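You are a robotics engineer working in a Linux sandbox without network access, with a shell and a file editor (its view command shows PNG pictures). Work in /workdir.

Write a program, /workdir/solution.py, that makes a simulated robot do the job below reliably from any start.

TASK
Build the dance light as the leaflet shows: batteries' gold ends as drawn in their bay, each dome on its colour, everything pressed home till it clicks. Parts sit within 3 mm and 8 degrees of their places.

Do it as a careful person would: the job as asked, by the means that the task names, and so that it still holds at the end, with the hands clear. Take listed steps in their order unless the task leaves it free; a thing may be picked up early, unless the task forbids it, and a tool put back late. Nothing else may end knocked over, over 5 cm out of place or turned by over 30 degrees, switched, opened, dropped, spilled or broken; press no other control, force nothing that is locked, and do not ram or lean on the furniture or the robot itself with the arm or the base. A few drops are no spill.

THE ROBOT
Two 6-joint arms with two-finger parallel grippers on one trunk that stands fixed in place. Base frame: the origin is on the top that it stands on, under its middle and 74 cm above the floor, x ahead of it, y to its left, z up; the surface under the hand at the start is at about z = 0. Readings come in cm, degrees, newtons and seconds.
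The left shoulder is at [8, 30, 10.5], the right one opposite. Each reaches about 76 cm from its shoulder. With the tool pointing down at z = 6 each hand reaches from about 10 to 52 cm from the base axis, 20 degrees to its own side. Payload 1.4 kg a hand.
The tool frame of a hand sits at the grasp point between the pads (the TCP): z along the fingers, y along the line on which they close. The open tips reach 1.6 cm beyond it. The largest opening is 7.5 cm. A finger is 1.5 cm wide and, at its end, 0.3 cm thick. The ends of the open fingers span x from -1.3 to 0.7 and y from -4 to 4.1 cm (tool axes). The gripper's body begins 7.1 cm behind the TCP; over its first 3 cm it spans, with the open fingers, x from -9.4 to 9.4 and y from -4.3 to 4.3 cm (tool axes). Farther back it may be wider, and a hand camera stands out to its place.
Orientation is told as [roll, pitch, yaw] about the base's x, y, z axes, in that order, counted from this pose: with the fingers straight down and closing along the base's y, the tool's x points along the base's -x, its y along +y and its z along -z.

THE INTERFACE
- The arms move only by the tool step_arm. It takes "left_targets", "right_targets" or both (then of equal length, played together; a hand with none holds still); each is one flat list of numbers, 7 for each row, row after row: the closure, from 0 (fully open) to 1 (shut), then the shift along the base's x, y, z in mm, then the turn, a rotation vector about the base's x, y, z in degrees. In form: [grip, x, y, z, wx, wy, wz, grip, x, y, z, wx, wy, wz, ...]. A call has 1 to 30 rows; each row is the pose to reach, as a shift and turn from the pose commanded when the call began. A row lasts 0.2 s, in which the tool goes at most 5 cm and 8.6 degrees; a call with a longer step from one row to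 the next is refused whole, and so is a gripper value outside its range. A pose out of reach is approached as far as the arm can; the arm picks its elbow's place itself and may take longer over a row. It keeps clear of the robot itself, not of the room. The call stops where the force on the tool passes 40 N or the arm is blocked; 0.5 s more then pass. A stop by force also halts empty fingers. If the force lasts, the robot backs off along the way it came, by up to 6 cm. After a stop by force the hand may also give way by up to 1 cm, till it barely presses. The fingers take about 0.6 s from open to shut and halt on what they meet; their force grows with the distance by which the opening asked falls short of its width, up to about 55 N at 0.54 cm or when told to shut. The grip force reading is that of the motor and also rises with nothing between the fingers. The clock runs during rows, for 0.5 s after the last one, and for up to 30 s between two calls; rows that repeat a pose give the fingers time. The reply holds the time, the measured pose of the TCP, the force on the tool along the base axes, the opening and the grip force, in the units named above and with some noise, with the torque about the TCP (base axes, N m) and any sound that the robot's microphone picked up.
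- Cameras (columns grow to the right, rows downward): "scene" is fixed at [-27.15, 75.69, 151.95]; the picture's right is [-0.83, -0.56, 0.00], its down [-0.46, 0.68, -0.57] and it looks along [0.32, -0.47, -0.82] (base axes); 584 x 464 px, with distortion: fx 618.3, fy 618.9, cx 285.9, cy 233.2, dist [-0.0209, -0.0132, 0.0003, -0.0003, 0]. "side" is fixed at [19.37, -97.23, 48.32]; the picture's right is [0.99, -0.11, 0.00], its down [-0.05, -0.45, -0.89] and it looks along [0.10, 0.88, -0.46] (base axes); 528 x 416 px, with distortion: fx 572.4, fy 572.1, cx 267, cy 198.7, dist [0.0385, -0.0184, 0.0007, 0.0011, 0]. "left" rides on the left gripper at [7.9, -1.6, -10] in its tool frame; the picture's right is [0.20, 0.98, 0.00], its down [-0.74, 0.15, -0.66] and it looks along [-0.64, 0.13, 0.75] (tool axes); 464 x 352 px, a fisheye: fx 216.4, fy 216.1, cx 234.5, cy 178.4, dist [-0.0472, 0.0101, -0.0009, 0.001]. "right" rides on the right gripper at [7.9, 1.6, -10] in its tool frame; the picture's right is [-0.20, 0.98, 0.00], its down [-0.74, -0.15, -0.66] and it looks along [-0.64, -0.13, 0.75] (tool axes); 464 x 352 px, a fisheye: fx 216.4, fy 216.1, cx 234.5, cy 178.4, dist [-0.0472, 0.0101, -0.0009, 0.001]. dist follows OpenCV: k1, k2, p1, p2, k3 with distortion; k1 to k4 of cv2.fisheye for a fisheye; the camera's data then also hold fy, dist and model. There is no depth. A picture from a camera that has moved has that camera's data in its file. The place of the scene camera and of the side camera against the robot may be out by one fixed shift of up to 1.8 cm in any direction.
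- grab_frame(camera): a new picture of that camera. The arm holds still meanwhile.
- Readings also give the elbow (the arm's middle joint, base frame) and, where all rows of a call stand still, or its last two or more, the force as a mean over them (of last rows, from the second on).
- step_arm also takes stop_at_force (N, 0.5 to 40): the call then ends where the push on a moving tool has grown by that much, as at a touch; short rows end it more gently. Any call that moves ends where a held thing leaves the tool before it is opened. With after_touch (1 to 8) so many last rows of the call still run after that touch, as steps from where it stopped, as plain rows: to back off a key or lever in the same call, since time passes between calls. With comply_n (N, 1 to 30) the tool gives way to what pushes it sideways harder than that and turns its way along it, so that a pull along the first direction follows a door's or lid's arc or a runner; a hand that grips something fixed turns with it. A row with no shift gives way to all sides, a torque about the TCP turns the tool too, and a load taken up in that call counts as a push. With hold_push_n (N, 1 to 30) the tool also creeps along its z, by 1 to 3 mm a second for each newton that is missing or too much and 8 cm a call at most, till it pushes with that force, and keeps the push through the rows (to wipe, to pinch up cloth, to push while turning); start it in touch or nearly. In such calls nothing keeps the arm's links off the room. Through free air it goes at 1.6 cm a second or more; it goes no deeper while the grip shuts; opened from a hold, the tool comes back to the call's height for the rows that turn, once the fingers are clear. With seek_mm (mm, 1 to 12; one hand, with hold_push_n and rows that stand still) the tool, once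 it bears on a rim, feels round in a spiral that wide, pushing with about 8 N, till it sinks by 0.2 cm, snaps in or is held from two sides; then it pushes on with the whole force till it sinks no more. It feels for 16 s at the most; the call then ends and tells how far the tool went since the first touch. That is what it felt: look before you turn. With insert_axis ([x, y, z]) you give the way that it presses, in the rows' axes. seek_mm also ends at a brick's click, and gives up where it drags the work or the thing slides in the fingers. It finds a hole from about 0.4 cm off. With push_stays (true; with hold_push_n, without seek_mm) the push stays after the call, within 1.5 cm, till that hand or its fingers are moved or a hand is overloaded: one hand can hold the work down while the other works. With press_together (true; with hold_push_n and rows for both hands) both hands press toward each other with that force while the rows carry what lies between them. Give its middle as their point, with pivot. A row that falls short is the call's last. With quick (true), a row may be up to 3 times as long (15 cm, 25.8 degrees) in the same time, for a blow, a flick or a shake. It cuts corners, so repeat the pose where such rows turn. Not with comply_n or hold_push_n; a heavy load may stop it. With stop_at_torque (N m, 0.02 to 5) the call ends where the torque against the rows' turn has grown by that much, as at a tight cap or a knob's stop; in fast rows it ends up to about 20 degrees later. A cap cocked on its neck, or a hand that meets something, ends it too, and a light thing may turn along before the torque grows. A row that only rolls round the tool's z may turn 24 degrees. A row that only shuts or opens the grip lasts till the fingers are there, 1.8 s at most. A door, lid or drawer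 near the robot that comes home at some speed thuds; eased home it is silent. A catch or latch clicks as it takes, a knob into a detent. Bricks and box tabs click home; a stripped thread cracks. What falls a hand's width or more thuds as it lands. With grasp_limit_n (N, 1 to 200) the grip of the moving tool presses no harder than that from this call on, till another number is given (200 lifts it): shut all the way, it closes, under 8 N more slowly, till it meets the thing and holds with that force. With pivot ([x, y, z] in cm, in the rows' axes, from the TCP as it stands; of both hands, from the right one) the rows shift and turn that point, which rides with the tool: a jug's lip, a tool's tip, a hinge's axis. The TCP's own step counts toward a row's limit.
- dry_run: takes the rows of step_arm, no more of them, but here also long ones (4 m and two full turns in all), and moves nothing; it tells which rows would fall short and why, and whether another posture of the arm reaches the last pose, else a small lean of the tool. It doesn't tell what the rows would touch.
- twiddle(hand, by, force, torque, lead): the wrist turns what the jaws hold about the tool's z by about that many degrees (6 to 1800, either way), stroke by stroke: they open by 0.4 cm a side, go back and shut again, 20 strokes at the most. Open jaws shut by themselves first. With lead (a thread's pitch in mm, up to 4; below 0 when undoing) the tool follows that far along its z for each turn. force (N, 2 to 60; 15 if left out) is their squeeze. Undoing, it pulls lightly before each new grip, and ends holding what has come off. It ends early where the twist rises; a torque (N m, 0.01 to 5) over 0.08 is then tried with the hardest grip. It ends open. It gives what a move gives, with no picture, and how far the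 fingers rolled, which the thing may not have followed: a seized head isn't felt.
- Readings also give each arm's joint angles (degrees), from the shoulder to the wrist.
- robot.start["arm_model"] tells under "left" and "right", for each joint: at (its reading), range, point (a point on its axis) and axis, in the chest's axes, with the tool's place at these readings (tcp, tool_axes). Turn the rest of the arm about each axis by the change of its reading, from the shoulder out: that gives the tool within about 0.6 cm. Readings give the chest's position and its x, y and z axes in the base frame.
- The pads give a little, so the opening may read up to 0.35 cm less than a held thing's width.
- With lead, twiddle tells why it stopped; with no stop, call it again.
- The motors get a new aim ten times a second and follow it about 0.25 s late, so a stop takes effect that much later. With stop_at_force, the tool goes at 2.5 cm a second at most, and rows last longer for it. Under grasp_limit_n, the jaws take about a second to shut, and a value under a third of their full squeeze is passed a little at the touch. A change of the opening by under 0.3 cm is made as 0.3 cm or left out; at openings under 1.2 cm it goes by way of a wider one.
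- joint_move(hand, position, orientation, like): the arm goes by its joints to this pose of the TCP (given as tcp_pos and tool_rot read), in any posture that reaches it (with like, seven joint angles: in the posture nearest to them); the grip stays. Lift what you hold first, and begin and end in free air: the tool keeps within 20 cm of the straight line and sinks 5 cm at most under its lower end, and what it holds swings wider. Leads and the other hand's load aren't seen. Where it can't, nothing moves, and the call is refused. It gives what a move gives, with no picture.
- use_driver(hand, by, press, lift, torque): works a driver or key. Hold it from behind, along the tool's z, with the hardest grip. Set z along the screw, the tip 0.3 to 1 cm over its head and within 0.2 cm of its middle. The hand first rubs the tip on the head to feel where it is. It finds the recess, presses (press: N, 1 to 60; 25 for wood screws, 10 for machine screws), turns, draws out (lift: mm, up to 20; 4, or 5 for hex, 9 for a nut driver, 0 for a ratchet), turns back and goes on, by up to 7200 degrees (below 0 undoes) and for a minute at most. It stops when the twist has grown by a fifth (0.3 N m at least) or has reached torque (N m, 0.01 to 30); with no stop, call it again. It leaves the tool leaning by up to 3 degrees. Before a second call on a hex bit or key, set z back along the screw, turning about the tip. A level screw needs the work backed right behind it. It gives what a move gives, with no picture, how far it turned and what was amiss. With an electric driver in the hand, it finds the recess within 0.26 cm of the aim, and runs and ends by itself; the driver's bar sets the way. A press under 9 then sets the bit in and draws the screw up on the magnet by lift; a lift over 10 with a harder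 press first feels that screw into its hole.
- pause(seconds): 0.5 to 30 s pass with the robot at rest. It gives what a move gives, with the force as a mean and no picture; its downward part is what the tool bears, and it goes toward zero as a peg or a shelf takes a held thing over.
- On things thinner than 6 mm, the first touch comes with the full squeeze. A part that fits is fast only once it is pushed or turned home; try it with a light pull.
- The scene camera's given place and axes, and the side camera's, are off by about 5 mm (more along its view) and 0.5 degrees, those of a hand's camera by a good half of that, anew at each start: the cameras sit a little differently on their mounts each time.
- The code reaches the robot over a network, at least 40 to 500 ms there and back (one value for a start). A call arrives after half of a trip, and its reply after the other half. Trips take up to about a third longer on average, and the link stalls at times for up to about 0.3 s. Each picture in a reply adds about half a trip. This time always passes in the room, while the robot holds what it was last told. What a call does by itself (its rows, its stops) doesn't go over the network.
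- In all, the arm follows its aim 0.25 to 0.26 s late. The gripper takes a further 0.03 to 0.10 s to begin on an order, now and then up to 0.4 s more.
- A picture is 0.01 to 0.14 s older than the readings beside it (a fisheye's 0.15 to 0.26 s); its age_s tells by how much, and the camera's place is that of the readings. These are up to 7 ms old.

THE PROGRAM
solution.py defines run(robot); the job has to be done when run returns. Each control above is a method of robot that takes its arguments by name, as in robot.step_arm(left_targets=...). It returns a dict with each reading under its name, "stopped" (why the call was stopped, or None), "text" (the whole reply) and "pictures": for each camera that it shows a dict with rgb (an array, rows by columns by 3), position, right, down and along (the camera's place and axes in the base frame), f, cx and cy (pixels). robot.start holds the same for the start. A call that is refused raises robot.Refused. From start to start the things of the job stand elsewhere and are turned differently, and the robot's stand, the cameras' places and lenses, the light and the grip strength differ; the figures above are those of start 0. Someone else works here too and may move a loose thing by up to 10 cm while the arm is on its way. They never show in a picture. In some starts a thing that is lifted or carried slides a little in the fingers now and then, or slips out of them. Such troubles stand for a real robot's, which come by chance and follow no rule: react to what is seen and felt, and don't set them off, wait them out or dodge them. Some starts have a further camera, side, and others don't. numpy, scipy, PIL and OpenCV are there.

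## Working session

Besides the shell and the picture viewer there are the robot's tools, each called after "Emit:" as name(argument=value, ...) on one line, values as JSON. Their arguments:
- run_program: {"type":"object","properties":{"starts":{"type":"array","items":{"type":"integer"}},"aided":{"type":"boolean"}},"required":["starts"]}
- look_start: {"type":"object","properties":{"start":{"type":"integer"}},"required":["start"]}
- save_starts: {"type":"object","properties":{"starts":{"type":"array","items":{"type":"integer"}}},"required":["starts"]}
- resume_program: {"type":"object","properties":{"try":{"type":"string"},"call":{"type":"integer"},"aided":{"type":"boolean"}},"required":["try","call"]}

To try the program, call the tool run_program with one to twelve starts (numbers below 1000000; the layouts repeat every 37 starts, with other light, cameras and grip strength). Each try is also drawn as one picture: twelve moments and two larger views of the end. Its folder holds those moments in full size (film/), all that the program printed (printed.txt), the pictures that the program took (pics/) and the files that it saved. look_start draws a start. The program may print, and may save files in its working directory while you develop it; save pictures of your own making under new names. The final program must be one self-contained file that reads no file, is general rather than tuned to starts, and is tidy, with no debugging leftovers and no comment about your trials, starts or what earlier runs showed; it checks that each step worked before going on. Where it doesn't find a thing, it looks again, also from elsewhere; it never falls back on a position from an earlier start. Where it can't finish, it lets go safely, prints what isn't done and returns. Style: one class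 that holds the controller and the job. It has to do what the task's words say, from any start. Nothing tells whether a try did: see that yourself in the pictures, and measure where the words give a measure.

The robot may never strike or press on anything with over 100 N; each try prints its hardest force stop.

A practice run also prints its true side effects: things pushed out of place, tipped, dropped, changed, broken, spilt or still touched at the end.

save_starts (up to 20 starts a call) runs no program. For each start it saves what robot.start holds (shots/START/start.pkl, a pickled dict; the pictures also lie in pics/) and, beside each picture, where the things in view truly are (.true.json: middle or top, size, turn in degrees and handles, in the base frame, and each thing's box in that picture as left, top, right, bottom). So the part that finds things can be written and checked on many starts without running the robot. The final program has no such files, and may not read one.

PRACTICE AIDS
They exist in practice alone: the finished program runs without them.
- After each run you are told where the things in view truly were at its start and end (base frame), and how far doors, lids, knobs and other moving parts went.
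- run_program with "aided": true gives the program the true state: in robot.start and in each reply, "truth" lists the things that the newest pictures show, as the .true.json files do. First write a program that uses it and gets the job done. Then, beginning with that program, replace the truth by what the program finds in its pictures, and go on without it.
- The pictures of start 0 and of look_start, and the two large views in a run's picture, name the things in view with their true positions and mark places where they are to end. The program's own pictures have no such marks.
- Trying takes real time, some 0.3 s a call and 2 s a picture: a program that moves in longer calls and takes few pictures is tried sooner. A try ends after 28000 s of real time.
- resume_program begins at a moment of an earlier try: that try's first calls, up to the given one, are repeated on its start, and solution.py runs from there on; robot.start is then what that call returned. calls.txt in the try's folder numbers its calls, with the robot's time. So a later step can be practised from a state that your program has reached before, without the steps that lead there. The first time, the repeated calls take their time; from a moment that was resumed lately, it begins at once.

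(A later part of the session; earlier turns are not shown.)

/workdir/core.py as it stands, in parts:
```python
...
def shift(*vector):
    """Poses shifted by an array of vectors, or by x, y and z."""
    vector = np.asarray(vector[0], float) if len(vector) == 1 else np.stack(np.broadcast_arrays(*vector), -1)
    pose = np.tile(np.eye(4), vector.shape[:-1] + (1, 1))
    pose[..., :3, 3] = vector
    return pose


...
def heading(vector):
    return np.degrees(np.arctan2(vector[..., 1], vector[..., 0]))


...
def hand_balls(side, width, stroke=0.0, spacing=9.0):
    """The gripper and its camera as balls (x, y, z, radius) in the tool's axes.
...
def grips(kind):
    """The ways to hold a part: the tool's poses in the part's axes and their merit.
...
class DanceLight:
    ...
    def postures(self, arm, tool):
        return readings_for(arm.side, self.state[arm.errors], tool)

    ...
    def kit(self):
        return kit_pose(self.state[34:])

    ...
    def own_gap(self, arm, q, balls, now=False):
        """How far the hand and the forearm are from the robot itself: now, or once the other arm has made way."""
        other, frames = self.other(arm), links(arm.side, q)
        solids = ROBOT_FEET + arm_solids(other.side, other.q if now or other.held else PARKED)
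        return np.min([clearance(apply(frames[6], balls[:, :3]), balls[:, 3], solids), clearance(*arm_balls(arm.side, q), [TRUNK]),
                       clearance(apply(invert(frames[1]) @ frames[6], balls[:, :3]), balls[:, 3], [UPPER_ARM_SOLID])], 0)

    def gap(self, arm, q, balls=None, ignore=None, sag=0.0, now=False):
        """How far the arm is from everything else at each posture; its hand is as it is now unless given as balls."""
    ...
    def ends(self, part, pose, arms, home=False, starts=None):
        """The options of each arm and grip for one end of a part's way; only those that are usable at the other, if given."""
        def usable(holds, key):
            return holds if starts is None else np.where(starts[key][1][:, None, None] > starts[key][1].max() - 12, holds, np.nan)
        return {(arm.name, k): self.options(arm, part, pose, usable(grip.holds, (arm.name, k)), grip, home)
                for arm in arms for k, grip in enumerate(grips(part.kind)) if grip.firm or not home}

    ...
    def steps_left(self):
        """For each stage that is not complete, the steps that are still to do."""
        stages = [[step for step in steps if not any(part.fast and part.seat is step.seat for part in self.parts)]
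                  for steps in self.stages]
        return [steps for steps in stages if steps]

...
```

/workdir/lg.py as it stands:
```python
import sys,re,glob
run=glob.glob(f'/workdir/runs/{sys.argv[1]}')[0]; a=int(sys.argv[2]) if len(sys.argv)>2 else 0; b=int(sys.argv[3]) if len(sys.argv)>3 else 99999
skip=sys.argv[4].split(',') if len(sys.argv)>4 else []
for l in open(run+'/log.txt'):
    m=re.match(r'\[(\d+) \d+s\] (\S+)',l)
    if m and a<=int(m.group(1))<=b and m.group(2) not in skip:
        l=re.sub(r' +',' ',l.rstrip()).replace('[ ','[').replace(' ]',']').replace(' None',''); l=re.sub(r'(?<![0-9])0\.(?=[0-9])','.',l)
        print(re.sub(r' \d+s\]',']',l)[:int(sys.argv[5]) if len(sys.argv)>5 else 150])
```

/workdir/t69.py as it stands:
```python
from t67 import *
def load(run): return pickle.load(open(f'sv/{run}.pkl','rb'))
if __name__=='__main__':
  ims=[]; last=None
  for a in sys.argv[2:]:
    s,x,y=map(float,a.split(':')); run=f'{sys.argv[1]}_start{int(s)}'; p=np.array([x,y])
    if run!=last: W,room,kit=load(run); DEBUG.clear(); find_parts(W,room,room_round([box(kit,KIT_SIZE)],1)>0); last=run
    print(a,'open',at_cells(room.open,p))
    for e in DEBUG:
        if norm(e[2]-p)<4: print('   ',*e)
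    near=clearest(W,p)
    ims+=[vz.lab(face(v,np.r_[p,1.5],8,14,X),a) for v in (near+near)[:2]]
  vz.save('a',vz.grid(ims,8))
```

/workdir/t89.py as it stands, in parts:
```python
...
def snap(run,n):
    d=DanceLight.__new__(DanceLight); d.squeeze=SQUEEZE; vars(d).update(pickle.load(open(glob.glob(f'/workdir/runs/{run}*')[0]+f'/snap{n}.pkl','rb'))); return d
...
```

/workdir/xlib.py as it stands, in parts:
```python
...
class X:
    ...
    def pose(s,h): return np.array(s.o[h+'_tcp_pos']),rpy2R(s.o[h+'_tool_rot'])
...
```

```bash
cd /workdir; cat src/b_shapes.py
```

```text
# ---------------------------------------------------------------- shapes

def box(pose, half, corner=0.0, padding=0.0):
    """A solid block; with rounded upright corners it can be a cylinder, and with padding all round a ball."""
    return Record(pose=pose, half=np.asarray(half, float), corner=corner, padding=padding)


def cylinder(pose, radius, bottom, top):
    return box(pose @ shift(0, 0, (bottom + top) / 2), (radius, radius, (top - bottom) / 2), radius)


def distance(solid, points):
    """How far points lie outside a solid."""
    local = np.abs((points - solid.pose[:3, 3]) @ solid.pose[:3, :3]) - solid.half
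    x, y, z = local[..., 0] + solid.corner, local[..., 1] + solid.corner, local[..., 2]
    flat = np.hypot(np.maximum(x, 0), np.maximum(y, 0)) + np.minimum(np.maximum(x, y), 0) - solid.corner
    return np.hypot(np.maximum(flat, 0), np.maximum(z, 0)) + np.minimum(np.maximum(flat, z), 0) - solid.padding


def clearance(points, radii, solids, enough=3.0):
    """For each body, made of balls (bodies x balls x 3), the gap to the solids, as far as it is not enough anyway."""
    gap = np.full(len(points), enough)
    bunches = np.minimum(np.arange(0, len(radii), 8) + np.arange(8)[:, None], len(radii) - 1)
    points, radii = np.ascontiguousarray(points.T[:, bunches]), radii[bunches]
    low, high = (points - radii[..., None]).min(1), (points + radii[..., None]).max(1)
    lowest, highest = low.min((1, 2), initial=999) - enough, high.max((1, 2), initial=-999) + enough
    for solid in solids:
        middle, reach = solid.pose[:3, 3], np.abs(solid.pose[:3, :3]) @ solid.half + solid.padding
        if np.all((lowest < middle + reach) & (highest > middle - reach)):
            apart = np.maximum(low - (middle + reach)[:, None, None], (middle - reach)[:, None, None] - high).max(0)
            bunch, body = np.nonzero(apart < gap)
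            np.minimum.at(gap, body, (distance(solid, points[:, :, bunch, body].T) - radii.T[bunch]).min(1))
    return gap


def hidden(view, points, solids, margin=0.12):
    """Which points have a solid between them and the camera."""
    ray = unit(view.pose[:3, 3] - points)
    steps = points[:, None] + ray[:, None] * np.r_[0.3:3:0.3, 3:12:0.6][:, None]
    result = np.zeros(len(points), bool)
    for solid in solids:
        result |= distance(solid, steps).min(1) < margin
    return result


# A finger in the tool's axes: z, its two edges in x, its thickness, and how far its sloping edge bumps into things.
FINGER = np.array([[1.6, -0.45, 0.45, 0.3, -0.75], [1.0, -0.8, 0.5, 0.45, -1.0], [0.4, -1.15, 0.6, 0.6, -1.3],
                   [-0.3, -1.65, 0.65, 0.75, -2.0], [-1.0, -2.2, 0.7, 0.95, -2.7], [-1.6, -2.65, 0.7, 1.1, -3.3],
                   [-2.4, -3.3, 0.75, 1.3, -4.1], [-3.4, -4.2, 0.8, 1.7, -5.5], [-4.3, -5.0, 0.8, 2.0, -7.0],
                   [-5.2, -6.45, 0.8, 2.4, -9.4], [-7.0, -9.6, 0.8, 3.3, -9.6]])
FINGER_TIP, PAD, OPENING = 1.6, 1.5, 7.5
TABLE = box(shift(0, 0, -50), (200, 200, 50))
UPPER_ARM_SOLID = box(shift(-1.3, 0, 13), (5.4, 3.7, 17), 3.5)
TRUNK = cylinder(shift(-1, 0, 0), 5.5, 0, 40)
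ROBOT_FEET = [cylinder(shift(-1, 0, 0), 7, 0, 40)]
ROBOT_FEET += [foot for y in (30, -30) for foot in (box(shift(6, y, 0), (4.2, 10.8, 6.2)), cylinder(shift(6, y, 0), 6.1, 0, 14.3))]


def finger_points(width, sign):
    """The corners of a finger as it is seen."""
    return np.array([(x, sign * y, z) for z, low, high, thickness, _ in FINGER
                     for x in (low, high) for y in (width / 2, width / 2 + thickness)])


@lru_cache(99)
def hand_balls(side, width, stroke=0.0, spacing=9.0):
    """The gripper and its camera as balls (x, y, z, radius) in the tool's axes.

    The fingers shut by a stroke. On their sloping edges the balls are at most a spacing apart.
    """
    inner, finger = (width - stroke) / 2, []
    rows = [np.linspace(a, b, 1 + int(norm((b - a)[[0, 4]]) / spacing), endpoint=False) for a, b in zip(FINGER, FINGER[1:])]
    for z, _, _, thickness, edge in np.vstack(rows + [FINGER[-1]]):
        finger += [(edge, y, z) for y in np.linspace(inner, width / 2 + thickness, 2 + int((stroke / 2 + thickness) / spacing))]
    for z, _, _, thickness, edge in FINGER:
        finger += [(x, width / 2 + thickness, z) for x in np.linspace(PAD / 2, edge, 1 + int(-edge / 1.9), endpoint=False)]
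        finger.append((PAD / 2, inner, z))
    fingers = [(x, sign * y, z, np.interp(z, (-3, 0), (0.2, 0))) for sign in (1, -1) for x, y, z in finger]
    rack = [(x, y, -8.7, 1.6) for x in (-8.2, -5.5, -2.8, -0.3) for y in (-2.8, 0, 2.8)]
    motor = [(-TCP[0], 0, z, 3.1) for z in (-12, -15, -18, -21)]
    camera = [(8.4, -1.7 * side, -10.5, 2.1), (5, -1.0 * side, -11.7, 1.2), (2, -0.5 * side, -11.7, 1.2)]
    return np.vstack([fingers, rack, motor, camera])


def arm_solids(side, q):
    frames = links(side, q)
    return [box(frames[6] @ shift(0, 0, -10), (10.5, 7, 12)), box(frames[2] @ shift(14, 0, 4), (18, 4, 6)),
            box(frames[1] @ UPPER_ARM_SOLID.pose, UPPER_ARM_SOLID.half, UPPER_ARM_SOLID.corner)]


def arm_balls(side, q):
    """The forearm and the wrist as balls: their middles for each posture, and their radii."""
    frames = links(side, q)
    forearm = apply(frames[2], [(x, 0, FOREARM[1]) for x in (4, 9, 14, 19, FOREARM[0])])
    wrist = apply(frames[4], [(0, 0, 0), (0, 0, 3.5), (0, 0, 7)])
    return np.concatenate([forearm, wrist], -2), np.full(8, 3.5)


# ---------------------------------------------------------------- the kit

HUES = {'red': (345, 8), 'orange': (12, 32), 'yellow': (38, 62), 'green': (105, 152), 'blue': (205, 240),
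        'purple': (262, 300)}
TOP, HUB, DISC_RADIUS = 4.0, np.array([2.8, 0, 4.0]), 1.9
SOCKETS = HUB + circle(5.2, 0, 6)
SHAFT, BAY = np.array([10.3, -5.6, TOP]), np.array([-8.15, 0, 0.8])
BATTERY_SEATS = (2.53, -2.53)
MAT = 0.8
KIT_SIZE = np.array([12, 7.5, TOP])


def kit_solids(kit):
    """The bare base, with its open bay."""
    walls = [((3.35, 0), (8.65, 7.5)), ((-11.55, 0), (0.45, 7.5)), ((-8.2, 6.45), (3, 1.05)), ((-8.2, -6.45), (3, 1.05))]
    solids = [box(kit @ shift(*middle, TOP / 2), (*half, TOP / 2)) for middle, half in walls]
    solids += [cylinder(kit @ shift(socket), 1.08, 0, 0.6) for socket in SOCKETS]
    return solids + [cylinder(kit @ shift(HUB), 1.15, 0, 1.2), cylinder(kit @ shift(SHAFT), 0.3, 0, 1.0)]


def arc(radius, middle, tall, first, last, count):
    angle = np.radians(np.linspace(first, last, count))
    return list(zip(radius * np.cos(angle), middle + tall * np.sin(angle)))


# What is known of each kind of part:
#   pieces  the profiles (radius, height) of its convex pieces
#   blocks  the cylinders (radius, bottom, top) that enclose it
#   coat    how it looks at some heights; None stands for its own colour
#   least   how well it has to fit the pictures to count as found
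#   middle  the height of its middle, width its thickness there
#   stands  its own heights when it is found upright, below zero if on its head
#   foot    the height at which it may be stood on the table, if at all
#   grip    where to hold it: the width there, the heights, and the hand's least and most lean
#   nose    the height of the end that has to find the hole
#   clear   how high over its seat it is clear of the base, rim how high it stays if it misses its hole
#   catch   how far off it still finds its hole
KINDS = {
    'battery': Record(pieces=[[(1.3, -2.5), (1.3, 2.2)], [(0.35, 2.2), (0.35, 2.5)]], blocks=[(1.3, -2.5, 2.5)],
                      coat=[('gold', 1.2), ('gold', 1.7), ('grey', -0.4), ('grey', -1.6)], least=0.4,
                      middle=0.0, width=2.6, stands=[2.5], foot=None, grip=(2.6, (0,), 60, 120),
                      nose=0, clear=3.2, rim=1.2, catch=0.25),
    'cover': Record(coat=[('grey', 0.3)], least=0.42, middle=0.3, width=1.2, stands=[], foot=None,
                    grip=(1.2, (1.1,), 0, 40), nose=0, clear=0.4, rim=0.4, catch=0.2),
    'bulb': Record(pieces=[[(0.7, 0)] + arc(0.7, 1.2, 0.7, 0, 90, 6), [(0.27, -0.6), (0.27, 0)]],
                   blocks=[(0.3, -0.6, 0), (0.7, 0, 1.8)], coat=[('white', 0.35), ('white', 0.9), ('white', 1.4)], least=0.42,
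                   middle=0.9, width=1.4, stands=[0.75], foot=None, grip=(1.4, (0.95, 1.1), 0, 110),
                   nose=-0.6, clear=0.65, rim=0.5, catch=0.12),
    'dome': Record(pieces=[[(1.4, 0)] + arc(1.4, 2.1, 1.3, 0, 90, 7)], blocks=[(1.4, 0, 2.7), (1.05, 2.7, 3.4)],
                   coat=[(None, 0.8), (None, 1.7), (None, 2.6)], least=0.5,
                   middle=1.6, width=2.8, stands=[0, -3.4], foot=0, grip=(2.8, (1.6,), 0, 110),
                   nose=0, clear=2.6, rim=0.6, catch=0.14),
    'knob': Record(pieces=[[(1.0, 0), (1.0, 1.8)]], blocks=[(1.0, 0, 1.8)], coat=[('white', 0.6), ('white', 1.3)], least=0.56,
                   middle=0.9, width=2.0, stands=[0, -1.8], foot=0, grip=(2.0, (1.1,), 0, 110),
                   nose=0, clear=1.0, rim=0.95, catch=0.12),
    'spindle': Record(pieces=[[(0.6, 0.3), (0.6, 5.1)], [(0.9, 0), (0.9, 0.3)], [(0.38, 5.1), (0.38, 6.35)],
                              [(0.38, -1.2), (0.38, 0)]], blocks=[(0.95, -1.2, 6.35)], coat=[], least=0.4,
                      middle=2.6, width=1.2, stands=[1.2], foot=None, grip=(1.2, (2.0, 3.0), 0, 110),
                      nose=-1.2, clear=1.2, rim=1.2, catch=0.1),
    'ball': Record(pieces=[arc(3.97, 0, 3.97, -90, 90, 19), [(0.95, 3.8), (0.95, 5.85)], [(0.9, -4.25), (0.9, -3.8)],
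                           [(0.95, 5.85)], [(0.9, -4.25)], [(0.42, -4.25)]],
                   blocks=[(1.0, -4.25, 5.9)], coat=[], least=0.36,
                   middle=0.0, width=7.9, stands=[4.53, 4.25], foot=4.25, grip=(1.95, (5.0, 5.25), 0, 105),
                   nose=-4.25, clear=1.3, rim=1.2, catch=0.12),
}
BALL_LYING = 3.78  # the height of its middle where the ball lies on its globe
NIP, NIP_WIDTH = 1.25, 7.2  # the globe is too big for the fingers, but their tips can nip it short of its middle
WANTED = {'battery': 2, 'bulb': 6}
PLATE, FIN = np.array([3.2, 5.7, 0.15]), np.array([0.5, 1.8, 0.75])


def alike(parts, sort):
    """The parts of the same kind and colour."""
    return [part for part in parts if (part.kind, part.colour) == (sort.kind, sort.colour)]


def part_solids(kind, pose):
    if kind == 'cover':
        return [box(pose @ shift(0, 0, PLATE[2]), PLATE), box(pose @ shift(0, 0, 2 * PLATE[2] + FIN[2]), FIN)]
    globe = [box(pose, (0, 0, 0), 0, KINDS[kind].width / 2)] * (kind == 'ball')
    return globe + [cylinder(pose, *block) for block in KINDS[kind].blocks]


@lru_cache(None)
def pieces(kind, count=28):
    """Points on each convex piece of a part, in its own axes."""
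    if kind == 'cover':
        corners = np.stack(combinations(*[(-1, 1)] * 3), 1)
        return [(corners + Z)[corners[:, 2] > 0] * PLATE, (corners + Z) * FIN + 2 * PLATE * Z]
    return [np.vstack([circle(*point, count) for point in profile]) for profile in KINDS[kind].pieces]


def skin(kind, count):
    """Points all over a part, in its own axes."""
    if kind == 'cover':
        return np.stack(combinations(PLATE[0] * np.linspace(-1, 1, 3), PLATE[1] * np.linspace(-1, 1, 5), [0]), 1)
    return np.vstack(pieces(kind, count))


@lru_cache(None)
def grips(kind):
    """The ways to hold a part: the tool's poses in the part's axes and their merit.

    Only the first grip is firm enough to press the part home. The others serve to get it out of an awkward place.
    """
    def grip(holds, merit, heights, width, room, firm=False, play=(-0.42, 0.12)):
        return Record(holds=holds, merit=merit + np.zeros(len(holds)), heights=heights + np.zeros(len(holds)), firm=firm,
                      width=width, opening=min(width + room, OPENING), play=play)

    def across(lean, depth, height):
        return turn(2, 90 * (kind == 'cover')) @ shift(0, 0, height) @ turn(1, lean) @ DOWN @ shift(0, 0, depth - FINGER_TIP)
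    width, heights, least, most = KINDS[kind].grip
    leans = np.arange(-120, 121, 5 if kind in ('bulb', 'dome') else 10)
    lean, depth, height = combinations(leans[(abs(leans) >= least) & (abs(leans) <= most)], (0.3, 0.45, 0.7), heights)
    holds, merit = across(lean, depth, height), 6 * (depth - 0.3) - 3 * (height - heights[0]) * (kind != 'spindle')
    if kind == 'ball':
        room = norm(apply(holds, hand_balls(1, width)[:, :3])).min(1) - KINDS[kind].width / 2
        merit += 12 * np.minimum(room - 0.25, 0) - 99 * (room < -0.1)
    found = [grip(holds, merit, height, width, 2.6 if kind == 'ball' else 1.4, firm=True)]
    found[0].leans = lean
    if kind == 'ball':
        lean, roll = combinations(np.arange(0, 181, 15), np.arange(0, 360, 20))
        holds = turn(1, lean) @ turn(2, roll) @ DOWN @ shift(0, 0, -FINGER_TIP - NIP)
        holds = holds[distance(part_solids(kind, np.eye(4))[1], apply(holds, hand_balls(1, OPENING)[:, :3])).min(1) > 1]
        found.append(grip(holds, -6, 0, NIP_WIDTH, 1, play=(-1.3, 0.28)))
    elif kind != 'cover':
        lean, depth = combinations(np.arange(-165, 181, 15), (0.15, 0.35))
        found.append(grip(across(lean, depth, KINDS[kind].middle), 6 * depth - 6, KINDS[kind].middle, width, 0.7))
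    if kind in ('battery', 'bulb', 'dome', 'knob'):  # end to end, for a part that lies along something
        low, high = np.sort(skin(kind, 8)[:, 2])[[0, -1]]
        holds = shift(0, 0, (low + high) / 2) @ turn(0, [90, -90]) @ shift(0, 0, 0.28 * width - FINGER_TIP)
        found.append(grip(holds, -5, (low + high) / 2, high - low, 0.9))
    return found


def resting_poses(kind, step, tips=(0,)):
    """The ways in which a part stands and lies on a level plane, with its middle over the origin, or is tipped there."""
    if kind == 'cover':
        return turn(2, np.arange(0, 180, step / 2))
    tilt, height = {'ball': (119, BALL_LYING), 'spindle': (93.5, 0.75)}.get(kind, (90, KINDS[kind].width / 2))
    yaw, tip = combinations(np.arange(0, 360, step), tips)
    height += abs(tip) / 150 * (kind != 'ball')
    lying = turn(2, yaw) @ shift(0, 0, height) @ turn(1, tilt + tip) @ shift(0, 0, -KINDS[kind].middle)
    stands = np.array(KINDS[kind].stands)
    return np.concatenate([shift(0, 0, abs(stands)) @ turn(1, 180 * (stands < 0)), lying])


def spins(kind, step=12):
    """The turns about its axis that leave a part as it was."""
    return turn(2, np.arange(0, 360, 180 if kind == 'cover' else step))


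def middle_of(kind, pose):
    return apply(pose, KINDS[kind].middle * Z)


def nearest_twin(kind, pose, other):
    """The pose, turned about its axis as far as the part allows, to be most like the other."""
    if kind == 'cover':
        return max(pose @ spins(kind), key=lambda twin: twin[:3, 0] @ other[:3, 0])
    return frame(pose[:3, 3], pose[:3, 2], other[:3, 0])
```

```bash
cd /workdir; cat t89.py; cat t83.py; ls runs/037_start63 | head -60; python3 lg.py 037_start63 960 1130 "kit peck press" 220 | head -90
```

```text
"""plan from a snapshot: t89.py RUN N kind"""
from dev import *
import glob
def snap(run,n):
    d=DanceLight.__new__(DanceLight); d.squeeze=SQUEEZE; vars(d).update(pickle.load(open(glob.glob(f'/workdir/runs/{run}*')[0]+f'/snap{n}.pkl','rb'))); return d
if __name__=='__main__':
    d=snap(sys.argv[1],sys.argv[2]); steps=d.steps_left()[0]; step,part=d.easiest(steps); part.seat=step.seat
    print(part.kind,part.pose[:3,3],part.pose[:3,2],{k:round(float(v[1].max()),1) for k,v in d.ends(part,part.pose,d.arms).items()})
    p=d.plan(part,d.arms); print(p.arm.name,p.score,p.grip.width,p.take[:3,2],p.take[:3,1],p.rest)
"""offline planner test: t83.py GLOB"""
from t69 import *
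def world(run):
    W,room,kit=load(run); d=pickle.load(open(f'sv/{run}.ctl','rb')); d.room=room; d.failures=[]; d.mistakes=[]; d.note=lambda *a:None
    try: d.parts,d.wood=pickle.load(open(f'sv/{run}.parts','rb'))
    except FileNotFoundError:
        d.parts=choose_parts([],find_parts(W,room,room_round([box(kit,KIT_SIZE)],1)>0)); d.wood=find_wood(W,room,d.parts); pickle.dump((d.parts,d.wood),open(f'sv/{run}.parts','wb'))
    d.state[34:]=*apply(kit,HUB)[:2],heading(kit[:3,0])
    old=d.stages; d.stages=leaflet()
    for a,b in zip(d.stages[0],old[0]): a.seat=b.seat
    for a in d.arms: a.q=PARKED.copy(); a.held=None; a.width=7.5
    return d
def simulate(d,route=True):
    out=[]
    while d.steps_left():
        steps=d.steps_left()[0]; step,part=d.easiest(steps); part.seat=step.seat; txt=step.kind[:2]
        for k in range(3):
            plan=d.plan(part,d.arms); txt+=':%.0f'%max(plan.score,-99)+('' if plan.grip.firm else 'r')
            if not np.isfinite(plan.score): break
            if route:
                a=plan.arm; a.width=plan.grip.opening
                try:
                    q=d.postures(a,shift(0,0,HOVER)@plan.take); d.route(a,q); a.q=q; a.held=part; part.grasp=invert(plan.take)@part.pose; a.width=plan.grip.width
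                    q=d.postures(a,shift(0,0,HOVER+(KINDS[part.kind].clear if plan.rest is None else 0))@plan.leave)
                    if joint_margin(q)>0: d.route(a,q); a.q=q
                    a.held=None
                except NoWay: txt+='NOWAY'; print('noway',part.kind,'held' if a.held else 'empty',a.name,a.q.round(0),q.round(0),d.gap(a,np.array([a.q,q]),now=True),d.own_gap(a,np.array([a.q,q]),hand_balls(a.side,a.width),True),plan.take[:3,3],plan.take[:3,2],plan.leave[:3,3]); pickle.dump((d.parts,a,q),open('noway%s.pkl'%txt[:2],'wb'))
                a.held=None; a.q=PARKED.copy()
            if plan.rest is None: break
            part.pose=plan.rest; txt+='>'
        part.built=part.fast=True; out.append(txt)
    return out
if __name__=='__main__':
  for f in sorted(sum([glob.glob('sv/'+g+'.pkl') for g in sys.argv[1:]],[]),key=lambda f:int(f.split('start')[1][:-4])):
    d=world(f[3:-4]); t=time.process_time(); o=simulate(d); print(f[3:-4].split('start')[1],'%.0fs'%(time.process_time()-t),' '.join(o),flush=True)
calls.pkl
calls.txt
film
film.png
log.txt
pics
printed.txt
snap101.pkl
snap1019.pkl
snap1085.pkl
snap1111.pkl
snap1137.pkl
snap1165.pkl
snap1191.pkl
snap1221.pkl
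snap1247.pkl
snap1274.pkl
snap128.pkl
snap1326.pkl
snap1353.pkl
snap1382.pkl
snap1393.pkl
snap1446.pkl
snap152.pkl
snap217.pkl
snap232.pkl
snap253.pkl
snap274.pkl
snap336.pkl
snap352.pkl
snap377.pkl
snap406.pkl
snap419.pkl
snap472.pkl
snap513.pkl
snap559.pkl
snap630.pkl
snap688.pkl
snap718.pkl
snap776.pkl
snap81.pkl
snap833.pkl
snap845.pkl
snap949.pkl
snap962.pkl
solution.py
views.pkl
[962] ===== bulb [.2 4.5 4.65] [25. 28.43 1.56]
[968] inspect 2 [-.25 -.33 -.06] [.96 .29 -0.] .64 .38
[968] plan left [40. 10.9 .7] -1.18 1.4 [-0. -0. -1.] [-0. 0. -1.] [37.32 33.66 84.03 56.75 91.79 -51.64]
[972] hover [.11 .07 .08] .69 .13
[978] shut 1.26 [-.2 .05 1.38]
[994] inspect 2 [.02 .16 -.05] [0. -1. 0.] .91 .63
[994] plan right True -.07 1.4 [-0. .57 -.82] [-.41 .71 -.57] [41.57 15.94 128.09 20.71 36.7 109.51]
[998] hover [-.02 .01 -.03] .61 .12
[1001] shut 1.26 [-.11 .02 1.27]
[1008] held [.03 .09 -.01] .09 .43 1.26
[1011] peck [0. 0. 0.] [-.02 .15 .53] 4.7 .04 .0
[1014] peck [0. -.04 .09] [.06 -.11 .07] 4.0 .79 .09
[1015] snap bulb
[1015] press 18 [.02 -.11 -.52] [-1.2 .6 18.2] True
[1019] ===== bulb [8. 0. 4.65] [37.78 23.54 .69]
[1026] inspect 2 [.05 -.39 .03] [.82 -.58 0.] .49 .02
[1029] inspect 3 [0. -.29 .06] [.82 -.58 0.] .55 .34
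[1032] inspect 4 [-.14 -.2 .09] [.76 -.65 .01] .57 .39
[1032] plan left [39.55 5.22 .7] -9.65 1.4 [.01 -.01 -1.] [0. -0. -1.] [30.35 32.39 86.21 55.94 91.71 91.37]
[1036] hover [.09 -.11 .09] .62 .14
[1040] shut 1.26 [-.03 -.02 1.28]
[1055] inspect 2 [-.26 -.06 0.] [.56 .83 0.] .53 .13
[1057] inspect 3 [-.09 -.15 .18] [.38 .92 .11] .41 .14
[1059] inspect 4 [-.09 -.18 .14] [.52 .85 .01] .57 .48
[1059] plan left True -4.16 1.4 [-.4 -.65 -.65] [.52 -.38 -.77] [123.76 -21.54 150.47 43.76 133.13 -92.08]
[1063] hover [.05 -.08 .07] .48 -.33
[1069] shut 1.26 [.03 .18 1.29]
[1071] Setback: no clear way for the left arm
[1085] ===== bulb [8. 0. 4.65] [28.41 34.91 1.5]
[1089] inspect 2 [.13 .22 .11] [-.52 -.85 0.] .96 .42
[1089] plan left True -7.11 1.4 [.37 .6 -.71] [.57 -.42 -.71] [127.07 -18.58 152.16 42.08 138.22 -87.66]
[1093] hover [-.05 .16 .29] .6 -.18
[1097] shut 1.26 [.13 .22 1.21]
[1099] Setback: no clear way for the left arm
[1111] ===== bulb [8. 0. 4.65] [40.19 16.85 .7]
[1115] inspect 2 [.01 -.09 .13] [-.52 -.86 -0.] .82 .57
[1115] plan left True -8.71 1.4 [.37 .61 -.71] [.57 -.42 -.71] [127.07 -18.58 152.16 42.08 138.22 -87.66]
[1119] hover [-.28 .14 -.09] .51 -.05
[1122] shut 1.26 [-.01 .04 1.27]
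[1124] Setback: no clear way for the left arm
```

```bash
cd /workdir; cat src/a_geometry.py; cat dev.py mk.py
```

```text
"""Builds the dance light: batteries, cover, bulbs, domes, knob, spindle and mirror ball.

Lengths are in cm, angles in degrees, poses are 4 x 4 matrices in the robot's base frame.
The pose of a part has its z along the part's axis, pointing up once the part is built in.
"""
import re
import time
from functools import lru_cache
from types import SimpleNamespace as Record

import cv2
import numpy as np
from scipy.ndimage import gaussian_filter1d
from scipy.optimize import least_squares
from scipy.spatial.transform import Rotation

# ---------------------------------------------------------------- poses

X, Y, Z = np.eye(3)


def turn(axis, degrees):
    """Poses turned about the x (0), y (1) or z (2) axis."""
    angle = np.radians(degrees)
    pose = np.zeros(np.shape(angle) + (4, 4))
    i, j = (axis + 1) % 3, (axis + 2) % 3
    pose[..., axis, axis] = pose[..., 3, 3] = 1
    pose[..., i, i] = pose[..., j, j] = np.cos(angle)
    pose[..., j, i] = np.sin(angle)
    pose[..., i, j] = -np.sin(angle)
    return pose


def shift(*vector):
    """Poses shifted by an array of vectors, or by x, y and z."""
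    vector = np.asarray(vector[0], float) if len(vector) == 1 else np.stack(np.broadcast_arrays(*vector), -1)
    pose = np.tile(np.eye(4), vector.shape[:-1] + (1, 1))
    pose[..., :3, 3] = vector
    return pose


def twist(six):
    """The pose given by a shift and a rotation vector."""
    pose = shift(six[:3])
    pose[:3, :3] = cv2.Rodrigues(np.radians(np.asarray(six[3:6], float)))[0]
    return pose


def untwist(pose):
    """Shift and rotation vector of poses."""
    return np.concatenate([pose[..., :3, 3], Rotation.from_matrix(pose[..., :3, :3]).as_rotvec(degrees=True)], -1)


def invert(pose):
    result = np.zeros_like(pose)
    result[..., :3, :3] = np.swapaxes(pose[..., :3, :3], -1, -2)
    result[..., :3, 3] = -np.einsum('...ji,...j->...i', pose[..., :3, :3], pose[..., :3, 3])
    result[..., 3, 3] = 1
    return result


def apply(pose, points):
    """Points (n x 3) carried by a pose, or by each of several poses."""
    points = np.asarray(points, float)
    if pose.ndim == 2:
        return points @ pose[:3, :3].T + pose[:3, 3]
    return points @ np.swapaxes(pose[..., :3, :3], -1, -2) + pose[..., None, :3, 3]


def unit(vector):
    return vector / (np.linalg.norm(vector, axis=-1, keepdims=True) + 1e-12)


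def norm(vector):
    return np.linalg.norm(vector, axis=-1)


def angle_between(a, b):
    return np.degrees(np.arccos(np.clip((unit(a) * unit(b)).sum(-1), -1, 1)))


def heading(vector):
    return np.degrees(np.arctan2(vector[..., 1], vector[..., 0]))


def wrap(degrees):
    return (degrees + 180) % 360 - 180


def frame(origin, z, near_x=None):
    """The pose at origin with the given z axis, its x axis as near to near_x as may be."""
    z = unit(np.asarray(z, float))
    if near_x is None:
        near_x = X if abs(z[2]) > 0.7 else Z
    y = unit(np.cross(z, near_x))
    pose = shift(origin)
    pose[:3, :3] = np.c_[np.cross(y, z), y, z]
    return pose


def between(start, end, shares):
    """Poses on the straight way from start to end."""
    shares = np.asarray(shares, float)[:, None]
    poses = shift(start[:3, 3] + shares * (end[:3, 3] - start[:3, 3]))
    spin = Rotation.from_matrix(end[:3, :3] @ start[:3, :3].T).as_rotvec()
    poses[:, :3, :3] = Rotation.from_rotvec(shares * spin).as_matrix() @ start[:3, :3]
    return poses


def combinations(*values):
    return [grid.ravel() for grid in np.meshgrid(*values, indexing='ij')]


def circle(radius, height, count):
    angle = np.linspace(0, 2 * np.pi, count, endpoint=False)
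    return np.c_[radius * np.cos(angle), radius * np.sin(angle), np.full(count, height)]


# ---------------------------------------------------------------- the arms

LIMITS = np.array([[-148, 173], [-88, 118], [2, 175], [-88, 88], [2, 178], [-118, 118]], float)
SHOULDER, REACH = np.array([6, 30, 10.5]), 63  # the left one; the right one lies opposite
UPPER_ARM, FOREARM, WRIST, TCP = 26.4, (24.5, 6.0), 7.4, (4.4, 16.63)
FRICTION = np.array([0.22, 0.55, 0.6, 0.5, 0.42, 0.4])  # how far a joint trails its command
BACKLASH = np.array([0.15, 0.035, 0.0, 0.0, 0.06, 0.04])  # how far a link trails its motor
STIFFNESS = np.array([80, 80, 80, 10, 10, 10])  # N m per radian
MOST_WIND_UP = 19
LINK_MASSES = (1.5, 1.0, 0.45, 0.35, 0.7)
PARKED = np.array([-15, -15, 70, 70, 90, 0], float)
DOWN = np.diag([-1.0, 1, -1, 1])


def links(side, q):
    """The frames of the six joints and of the tool; side is 1 for the left arm and -1 for the right."""
    q = np.asarray(q, float)
    frames = [shift(SHOULDER * [1, side, 1]) @ turn(2, -side * q[..., 0])]
    for step in (shift(2, 0, 0) @ turn(1, q[..., 1]),
                 shift(0, 0, UPPER_ARM) @ turn(1, q[..., 2] - 90),
                 shift(FOREARM[0], 0, FOREARM[1]) @ turn(1, q[..., 3]),
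                 shift(WRIST, 0, 0) @ turn(2, side * (q[..., 4] - 90)),
                 turn(0, -side * q[..., 5]),
                 shift(TCP[1], 0, -TCP[0]) @ turn(1, 90)):
        frames.append(frames[-1] @ step)
    return frames


def joint_axes(side, frames):
    """Points on the joints' axes and their directions."""
    columns = ((2, -side), (1, 1), (1, 1), (1, 1), (2, side), (0, -side))
    return (np.stack([f[..., :3, 3] for f in frames[:6]], -2),
            np.stack([sign * f[..., :3, k] for f, (k, sign) in zip(frames, columns)], -2))


def solve_joints(side, tool):
    """Joint angles that bring the tool to the given poses; nan where the arm is too short."""
    wrist = (tool @ [-TCP[0], 0, -TCP[1], 1])[..., :3] - SHOULDER * [1, side, 1]
    azimuth = heading(wrist)
    hand = turn(2, -azimuth) @ tool @ turn(1, -90)
    pitch = np.arctan2(-hand[..., 2, 0], hand[..., 0, 0])
    out = np.hypot(wrist[..., 0], wrist[..., 1]) - 2 - WRIST * np.cos(pitch)
    up = wrist[..., 2] + WRIST * np.sin(pitch)
    a, b, d = UPPER_ARM, np.hypot(*FOREARM), np.hypot(out, up)
    with np.errstate(invalid='ignore'):
        shoulder = np.degrees(np.arctan2(out, up) - np.arccos((a * a + d * d - b * b) / (2 * a * d)))
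        elbow = 180 + np.degrees(np.arctan2(FOREARM[1], FOREARM[0]) - np.arccos((a * a + b * b - d * d) / (2 * a * b)))
    return np.stack([-side * azimuth, shoulder, elbow, wrap(np.degrees(pitch) - shoulder - elbow + 90),
                     90 + side * np.degrees(np.arcsin(np.clip(hand[..., 1, 0], -1, 1))),
                     -side * np.degrees(np.arctan2(-hand[..., 1, 2], hand[..., 1, 1]))], -1)


def droop(side, q):
    """How far the arm's own weight turns each link beyond its motor."""
    frames = links(side, q)
    points, axes = joint_axes(side, frames)
    centres = [(points[..., k, :] + points[..., k + 1, :]) / 2 for k in (1, 2, 3)]
    centres += [points[..., 4, :], (frames[6] @ [-TCP[0], 0, -10, 1])[..., :3]]
    torque = np.zeros(np.shape(q))
    for k, (centre, mass) in enumerate(zip(centres, LINK_MASSES)):
        moment = (np.cross((centre[..., None, :] - points) / 100, -9.81 * mass * Z) * axes).sum(-1)
        torque[..., :k + 2] += moment[..., :k + 2]
    return 0.07 * torque + np.array([0, 0, 0, 0.12, 0.15, 0]) * np.tanh(torque / 0.1)


def wind_up(side, q, point, force):
    """How far the joints' commands have to lie beyond a posture for the hand to bear down on a point."""
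    pivots, axes = joint_axes(side, links(side, q))
    return np.degrees(np.cross(axes, (point - pivots) / 100) @ (-force * Z) / STIFFNESS)


def joint_margin(q):
    """How far postures are from the joints' ends and from the stretched elbow; -99 if out of reach."""
    low, high = LIMITS.T + [[0, 0, 18, 0, 12, 0], [0, 0, -3, 0, -12, 0]]
    return np.nan_to_num(np.minimum(q - low, high - q).min(-1), nan=-99)


# ---------------------------------------------------------------- cameras

def project(view, points):
    """Pixels of points given in the base frame."""
    local = (np.asarray(points) - view.pose[:3, 3]) @ view.pose[:3, :3]
    radius = np.hypot(local[..., 0], local[..., 1]) + 1e-12
    angle = np.arctan2(radius, local[..., 2])
    scale = angle * np.polyval(view.lens, angle * angle) / radius
    return local[..., :2] * scale[..., None] * view.focal + view.centre


def rays(view, pixels):
    """Unit rays of pixels, in the base frame."""
    plane = (np.asarray(pixels, float) - view.centre) / view.focal
    radius = norm(plane) + 1e-12
    angle = radius
    for _ in range(6):
        angle = radius / np.polyval(view.lens, angle * angle)
    local = np.concatenate([plane * (np.sin(angle) / radius)[..., None], np.cos(angle)[..., None]], -1)
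    return local @ view.pose[:3, :3].T


def on_level(view, pixels, height):
    """Where the pixels' rays meet a level plane."""
    ray = rays(view, pixels)
    return view.pose[:3, 3] + ray * ((height - view.pose[2, 3]) / np.minimum(ray[..., 2], -1e-3))[..., None]


def sample(image, pixels):
    """The image's values at pixels that need not be whole."""
    pixels = np.asarray(pixels, np.float32)
    if not pixels.size:
        return np.zeros(pixels.shape[:-1] + image.shape[2:], image.dtype)
    grid = pixels.reshape(-1, pixels.shape[-2] if pixels.ndim > 2 else 1, 2)
    values = cv2.remap(image, grid, None, cv2.INTER_LINEAR, borderMode=cv2.BORDER_CONSTANT)
    return values.reshape(pixels.shape[:-1] + image.shape[2:])


def moved(view, pose):
    """The same picture with its camera put at another pose."""
    return Record(**{**vars(view), 'pose': pose})
"""development harness: logs all calls, prints notes"""
import sys, pickle, time, traceback
sys.path.insert(0,'/workdir')
import core
from core import *
np.set_printoptions(precision=2,suppress=True,linewidth=200)
class Spy:
    def __init__(s,r):
        s._r=r; s.start=r.start; s.Refused=r.Refused; s.n=0; s.truth=r.start.get('truth'); s.f=open('calls.pkl','wb')
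    def __getattr__(s,name):
        def call(**k):
            o=getattr(s._r,name)(**k); s.n+=1
            if o.get('truth'): s.truth=o['truth']
            pickle.dump((s.n,name,k,{a:b for a,b in o.items() if a!='pictures'}),s.f); s.f.flush()
            return o
        return call
class Dev(DanceLight):
    def __init__(s,robot):
        core.print=s.say; cv2.setNumThreads(1)
        s.vf=open('views.pkl','wb'); s.nv=0; s.tag=''; s.t0=time.time()
        super().__init__(Spy(robot))
    def note(s,*w):
        if not hasattr(s,'lf'): s.lf=open('log.txt','w')
        if w[0]=='kit':
            if abs(w[2][:3]).max()<.25 and s.robot.n>45: return
            w=(w[0],w[1],w[2],w[4])
        if w[0]=='stock': w=('stock',' '.join(f'{c or k}:{f}@{p[0]:.0f},{p[1]:.0f}' for k,c,f,p in w[1]))
        print(f"[{s.robot.n} {s.reply['time']:.0f}s]",*[(round(float(x),2) if isinstance(x,(float,np.floating)) else x) for x in w],flush=True,file=s.lf)
    def say(s,t):
        s.note(t); s.said=getattr(s,'said',0)+1
        if s.said<5 or not t.startswith('Setback'): print(f'[{s.robot.n}]',t[:110])
    def look(s,arm):
        v=super().look(arm); v.n=s.nv; s.nv+=1
        pickle.dump(dict(vars(v),arm=arm.name,q=arm.q,seat=arm.seat,width=arm.width,tag=s.tag,call=s.robot.n,state=s.state.copy(),truth=s.robot.truth,
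            held=arm.held and dict(vars(arm.held))),s.vf); s.vf.flush()
        return v
    only=None; resume=None
    def prepare(s):
        if s.resume:
            run,n=s.resume; import glob
            vars(s).update(pickle.load(open(glob.glob(f'/workdir/runs/{run}*')[0]+f'/snap{n}.pkl','rb'))); s.read(s.robot.start)
            for a in s.arms: vars(a).setdefault('greys',np.ones((1,3)))
        else: super().prepare()
    limit=4200
    def steps_left(s):
        L=super().steps_left()
        return [st for st in L if not s.only or st[0].kind in s.only]
    def persist(s,action):
        def guarded():
            if s.reply['time']>s.limit and action!=s.recover: s.note('DEV LIMIT'); raise Setback('dev limit')
            try: return action()
            except Setback: raise
            except Exception: s.note('TRACE',traceback.format_exc()); raise
        return super().persist(guarded)
    def do_one(s):
        pickle.dump({k:v for k,v in vars(s).items() if k not in('robot','lf','vf','reply','t0','nv')}|{'arms':[Record(**{**vars(a),'lens':Record(**{k:v for k,v in vars(a.lens).items() if k not in('looks','edges')})}) for a in s.arms]},open(f'snap{s.robot.n}.pkl','wb'))
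        super().do_one()
    def show(s,arm,*w):
        o=s.reply; T=s.tool(arm)
        s.note(*w,arm.name[0],'p',T[:3,3],'F',arm.force,'T',np.array(o[arm.name+'_torque']),'w',arm.width,o[arm.name+'_grip_force'],'cmd-q',arm.command-arm.motors,o['stopped'] or '')
    def save_state(s):
        pickle.dump((s.state,s.covariance,[(a.seat,a.slack,a.command,a.play,a.grip) for a in s.arms],s.robot.n),open('state.pkl','wb'))
    def load_state(s,run):
        s.state,s.covariance,A,n=pickle.load(open(f'/workdir/runs/{run}/state.pkl','rb'))
        for a,x in zip(s.arms,A): a.seat,a.slack,a.command,a.play,a.grip=x; a.q=a.motors-a.slack
def stream(path):
    out=[]
    with open(path,'rb') as f:
        while True:
            try: out.append(pickle.load(f))
            except (EOFError,pickle.UnpicklingError): return out
def views(run):
    import glob
    return [Record(**{'plain':True,'cast':np.ones(3,np.float32),**d}) for d in stream(sorted(glob.glob(f"/workdir/runs/{run}*"))[0]+'/views.pkl')]
def calls(run):
    import glob
    return stream(sorted(glob.glob(f"/workdir/runs/{run}*"))[0]+'/calls.pkl')
def startup(d,gauge=True):
    for a in d.arms: d.follow(a,[PARKED])
    d.state[34:]=30,3,0
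    if gauge:
        b=[t for t in d.robot.truth if 'base' in t['name']][0]
        K=shift(*b['centre'][:2],0)@turn(2,b['yaw']); d.state[34:]=*apply(K,HUB)[:2],b['yaw']; d.covariance[34:,34:]=np.diag([.03,.03,.3])**2
    d.room=[box(shift(63,5,15),(15,60,15)),box(shift(30,3,4),(25,55,5))]
    for a in d.arms:
        Q=d.viewpoints(a,[30,3,4],30); d.travel(a,Q[np.abs(Q-a.q).max(1).argmin()])
        d.sight_kit(a,d.look(a)); d.calibrate(a); d.travel(a,PARKED)
def room0(d,dx=0,dy=0):
    d.ground=lambda p: np.where((abs(p[...,0]-35.75-dx)<14.75)&((abs(p[...,1]-19.5-dy)<10.5)|(abs(p[...,1]+33.5-dy)<10.5)),.8,0.)
    d.room=[box(shift(35.75+dx,19.5+dy,.4),(14.75,10.5,.4)),box(shift(35.75+dx,-33.5+dy,.4),(14.75,10.5,.4)),
            box(shift(53+dx,-3+dy,0)@turn(1,25)@shift(3,0,15),(3.5,21,16)),box(shift(48+dx,52+dy,5.5),(17,14,6)),box(shift(80+dx,0,20),(4,80,30))]
def closeup(d,a,P,reach,slant,n=1,tag='',gap=1.5):
    """n views at about that slant, spread in azimuth"""
    Q=np.vstack([d.viewpoints(a,P,reach,slant+8,4000,gap) for k in range(3)])
    C=(d.tool(a,Q)@a.seat)[:,:3,3]-P; s=angle_between(C,Z); k=s>slant-8; Q=Q[k]; C=C[k]
    if not len(Q): d.note('no view',tag); return
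    ch=[np.abs(Q-a.q).max(1).argmin()]
    while len(ch)<n: ch.append(angle_between(C[:,None],C[ch]).min(1).argmax())
    for i in ch:
        d.tag=tag; d.travel(a,Q[i]); d.look(a)
def face(v,P,half=2.5,k=50,up=Z):
    """perspective view centred on P, plane through P square to the ray, k px/cm"""
    P=np.asarray(P,float); r=unit(P-v.pose[:3,3]); u=unit(up-r*(up@r)); x=np.cross(r,u)
    hx,hy=(half,half) if np.isscalar(half) else half
    a,b=np.meshgrid(np.arange(-hx,hx,1/k),np.arange(hy,-hy,-1/k))
    return cv2.remap(v.rgb,project(v,P+a[...,None]*x+b[...,None]*u).astype(np.float32),None,cv2.INTER_CUBIC)
def plane(v,T,hx,hy,k=50):
    """picture on the x-y plane of pose T"""
    a,b=np.meshgrid(np.arange(-hx,hx,1/k),np.arange(hy,-hy,-1/k))
    return cv2.remap(v.rgb,project(v,T[:3,3]+a[...,None]*T[:3,0]+b[...,None]*T[:3,1]).astype(np.float32),None,cv2.INTER_CUBIC)
def ticks(im,k=50,g=1.0):
    im=(255*(im/255.)**g).astype(np.uint8); h,w=im.shape[:2]
    for i in range(-20,21):
        for j in range(-20,21):
            x,y=w//2+int(i*k),h//2+int(j*k)
            if 0<=x<w and 0<=y<h: cv2.circle(im,(x,y),2 if i==j==0 else 1,(255,0,255),-1)
    return im
def truth_parts(d,T=None):
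    """parts from the truth (start 0 has the three unlisted ones added)"""
    T=T or json.load(open('/workdir/shots/0/pics/000_scene.true.json'))['things']; P=[]
    for t in T:
        n=t['name']; c=np.array(t['centre'],float); y=t['yaw']
        if 'base' in n: continue
        kind='cover' if 'cover' in n else 'battery' if 'battery' in n else 'bulb' if 'bulb' in n else 'dome' if 'dome' in n else 'knob' if 'wheel' in n else n
        if kind=='battery': pose=frame(c,turn(2,y)[:3,1])
        elif kind=='cover': pose=shift(c-[0,0,.9])@turn(2,y)
        else: pose=frame(c,Z if t['tilt']<45 else turn(2,y)[:3,0])@shift(0,0,{'bulb':-.9,'dome':-1.7,'knob':-.9}[kind])
        P.append(Record(kind=kind,colour=n.split()[0] if kind=='dome' else None,pose=pose,built=False,seat=None,grasp=None))
    for kind,c in (('knob',(35.75,-44.1,.8)),('spindle',(38.1,-34.12,2.0)),('ball',(44.57,-29.1,5.3))):
        P.append(Record(kind=kind,colour=None,pose=shift(c),built=False,seat=None,grasp=None))
    return P
def overlay(v,parts,k=3):
    im=cv2.resize(v.rgb,None,fx=k,fy=k,interpolation=cv2.INTER_CUBIC)
    for kind,pose in parts:
        for u in project(v,apply(pose,skin(kind,24))): cv2.circle(im,tuple(int(x) for x in np.round((u+.5)*k-.5)),1,(255,0,255),-1)
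    return im
import json
"""solution.py = core + dev harness, self-contained. usage: mk.py [only kinds comma] """
import sys,re
exec(open('/workdir/build.py').read())
core=open('/workdir/core.py').read(); dev=open('/workdir/dev.py').read()
dev=dev[dev.index('np.set_printoptions'):dev.index('def stream')].replace('core.print=s.say',"globals()['print']=s.say")
dev=re.sub(r'(?<![\w.\'])print\(','builtins.print(',dev)
extra=sys.argv[1] if len(sys.argv)>1 else 'pass'
open('/workdir/solution.py','w').write(core[:core.index('def run(robot)')]+'import builtins,pickle,time,traceback\n'+dev+f'def run(robot):\n    d=Dev(robot); {extra}\n    d.build()\n')
```

```bash
cd /workdir; export OMP_NUM_THREADS=1 OPENBLAS_NUM_THREADS=1; cat > t84.py <<'E'
from t89 import *
d=snap('037_start63',1019); d.note=lambda *a:None
print(d.kit[:3,3],heading(d.kit[:3,0]))
steps=d.steps_left()[0]; step=steps[0]; part=[p for p in d.parts if p.kind=='bulb' and not p.built][0]; part.seat=step.seat
print((d.kit@step.seat)[:3,3])
for s in d.wood: print('wood',s.pose[:3,3],s.half)
d.failures=[]
homes=d.ends(part,d.kit@part.seat,d.arms,True)
g=grips('bulb')[0]
for (n,k),(tools,sc) in homes.items():
    arm=d.arms[n=='right']
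    for lean in np.unique(g.leans):
        i=np.flatnonzero(g.leans==lean); j=i[sc[i].argmax()]
        if np.isfinite(sc[j]):
            q=d.postures(arm,tools[j]); q2=d.postures(arm,shift(0,0,2.15)@tools[j])
            print(n,lean,round(sc[j],1),q.round(0),d.own_gap(arm,np.array([q,q2]),hand_balls(arm.side,2.1)).round(1), d.gap(arm,np.array([q,q2]),hand_balls(arm.side,2.1),part).round(2))
E
python3 t84.py
```

```text
[18.86  8.97  0.  ] -176.94983045427148
[10.87  8.54  4.65]
wood [19.88 29.25  1.2 ] [1.25 0.38 0.4 ]
wood [20.   32.62  1.2 ] [1.38 0.5  0.4 ]
wood [20.   34.88  1.2 ] [1.38 0.5  0.4 ]
wood [20.   26.75  1.2 ] [1.12 0.38 0.4 ]
wood [25.88 28.75  1.2 ] [0.5  0.38 0.4 ]
wood [33.62 29.12  1.2 ] [1.  1.  0.4]
wood [33.75 35.25  1.2 ] [1.38 1.12 0.4 ]
wood [34.   41.38  1.2 ] [1.12 1.   0.4 ]
wood [ 38.12 -14.25   1.2 ] [1.   0.88 0.4 ]
wood [39.75 29.    1.2 ] [1.12 1.12 0.4 ]
wood [39.75 35.25  1.2 ] [1.12 1.12 0.4 ]
wood [40.   41.25  1.2 ] [1.12 0.88 0.4 ]
left -20 2.1 [ 83. -20. 133.  44. 100.  23.] [1.5 1.5] [0.62 1.48]
left -15 2.9 [ 81. -15. 129.  47.  98.  21.] [1.5 1.5] [0.68 1.51]
left -10 3.6 [ 80. -11. 125.  51.  96.  20.] [1.5 1.5] [0.74 1.51]
left -5 4.3 [ 78.  -6. 121.  54.  94.  19.] [1.5 1.5] [0.81 1.52]
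left 0 4.8 [ 74.  -3. 119.  58.  92.  39.] [1.8 1.8] [0.87 1.81]
left 5 4.5 [ 72.   1. 116.  61.  89.  37.] [1.7 1.7] [0.81 1.69]
left 10 4.2 [ 70.   5. 113.  64.  87.  34.] [1.6 1.6] [0.74 1.62]
left 15 4.0 [ 68.  10. 110.  68.  84.  32.] [1.6 1.6] [0.68 1.61]
left 20 3.9 [ 53. -20. 139.  52.  72. 103.] [1.6 1.7] [0.62 1.67]
left 25 3.8 [ 50.  -5. 130.  58.  68.  73.] [1.7 1.7] [0.57 1.68]
left 30 -2.2 [ 46. -29. 148.  46.  63. 110.] [3. 3.] [0.3  2.25]
left 35 -3.3 [120. -24. 149.  45. 128. -96.] [0.5 0.5] [0.48 0.47]
left 40 -4.4 [124. -22. 150.  44. 133. -92.] [0.6 0.6] [0.44 0.59]
left 45 -5.2 [127. -19. 152.  42. 138. -88.] [0.8 0.8] [0.39 0.78]
left 50 -7.5 [130. -15. 154.  40. 143. -83.] [1.1 1. ] [0.11 1.03]
right -20 2.1 [ 78.  25.  85.  66.  71. -77.] [2. 2.] [0.62 2.01]
right -15 2.7 [ 81.  25.  85.  64.  77. -63.] [2.8 2.8] [0.68 2.8 ]
right -10 3.4 [ 79.  27.  81.  70. 100.  79.] [1.7 1.7] [0.74 1.67]
right -5 4.1 [ 82.  32.  74.  69.  89. -14.] [2.3 2.2] [0.81 2.25]
right 0 4.5 [75. 25. 85. 70. 90. 99.] [3. 3.] [0.87 3.  ]
right 5 4.3 [73. 25. 87. 68. 85. 96.] [3. 3.] [0.81 2.94]
right 10 4.1 [70. 29. 82. 71. 80. 82.] [3. 3.] [0.74 2.88]
right 15 3.9 [ 69.  20.  97.  60.  76. 105.] [3. 3.] [0.68 2.82]
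right 20 3.7 [ 66.  20.  99.  57.  71. 103.] [3. 3.] [0.62 2.75]
right 25 3.3 [65. 33. 81. 72. 66. 75.] [3. 3.] [0.57 2.53]
right 30 -3.0 [ 64.  13. 113.  42.  62. 115.] [3. 3.] [0.12 2.21]
```

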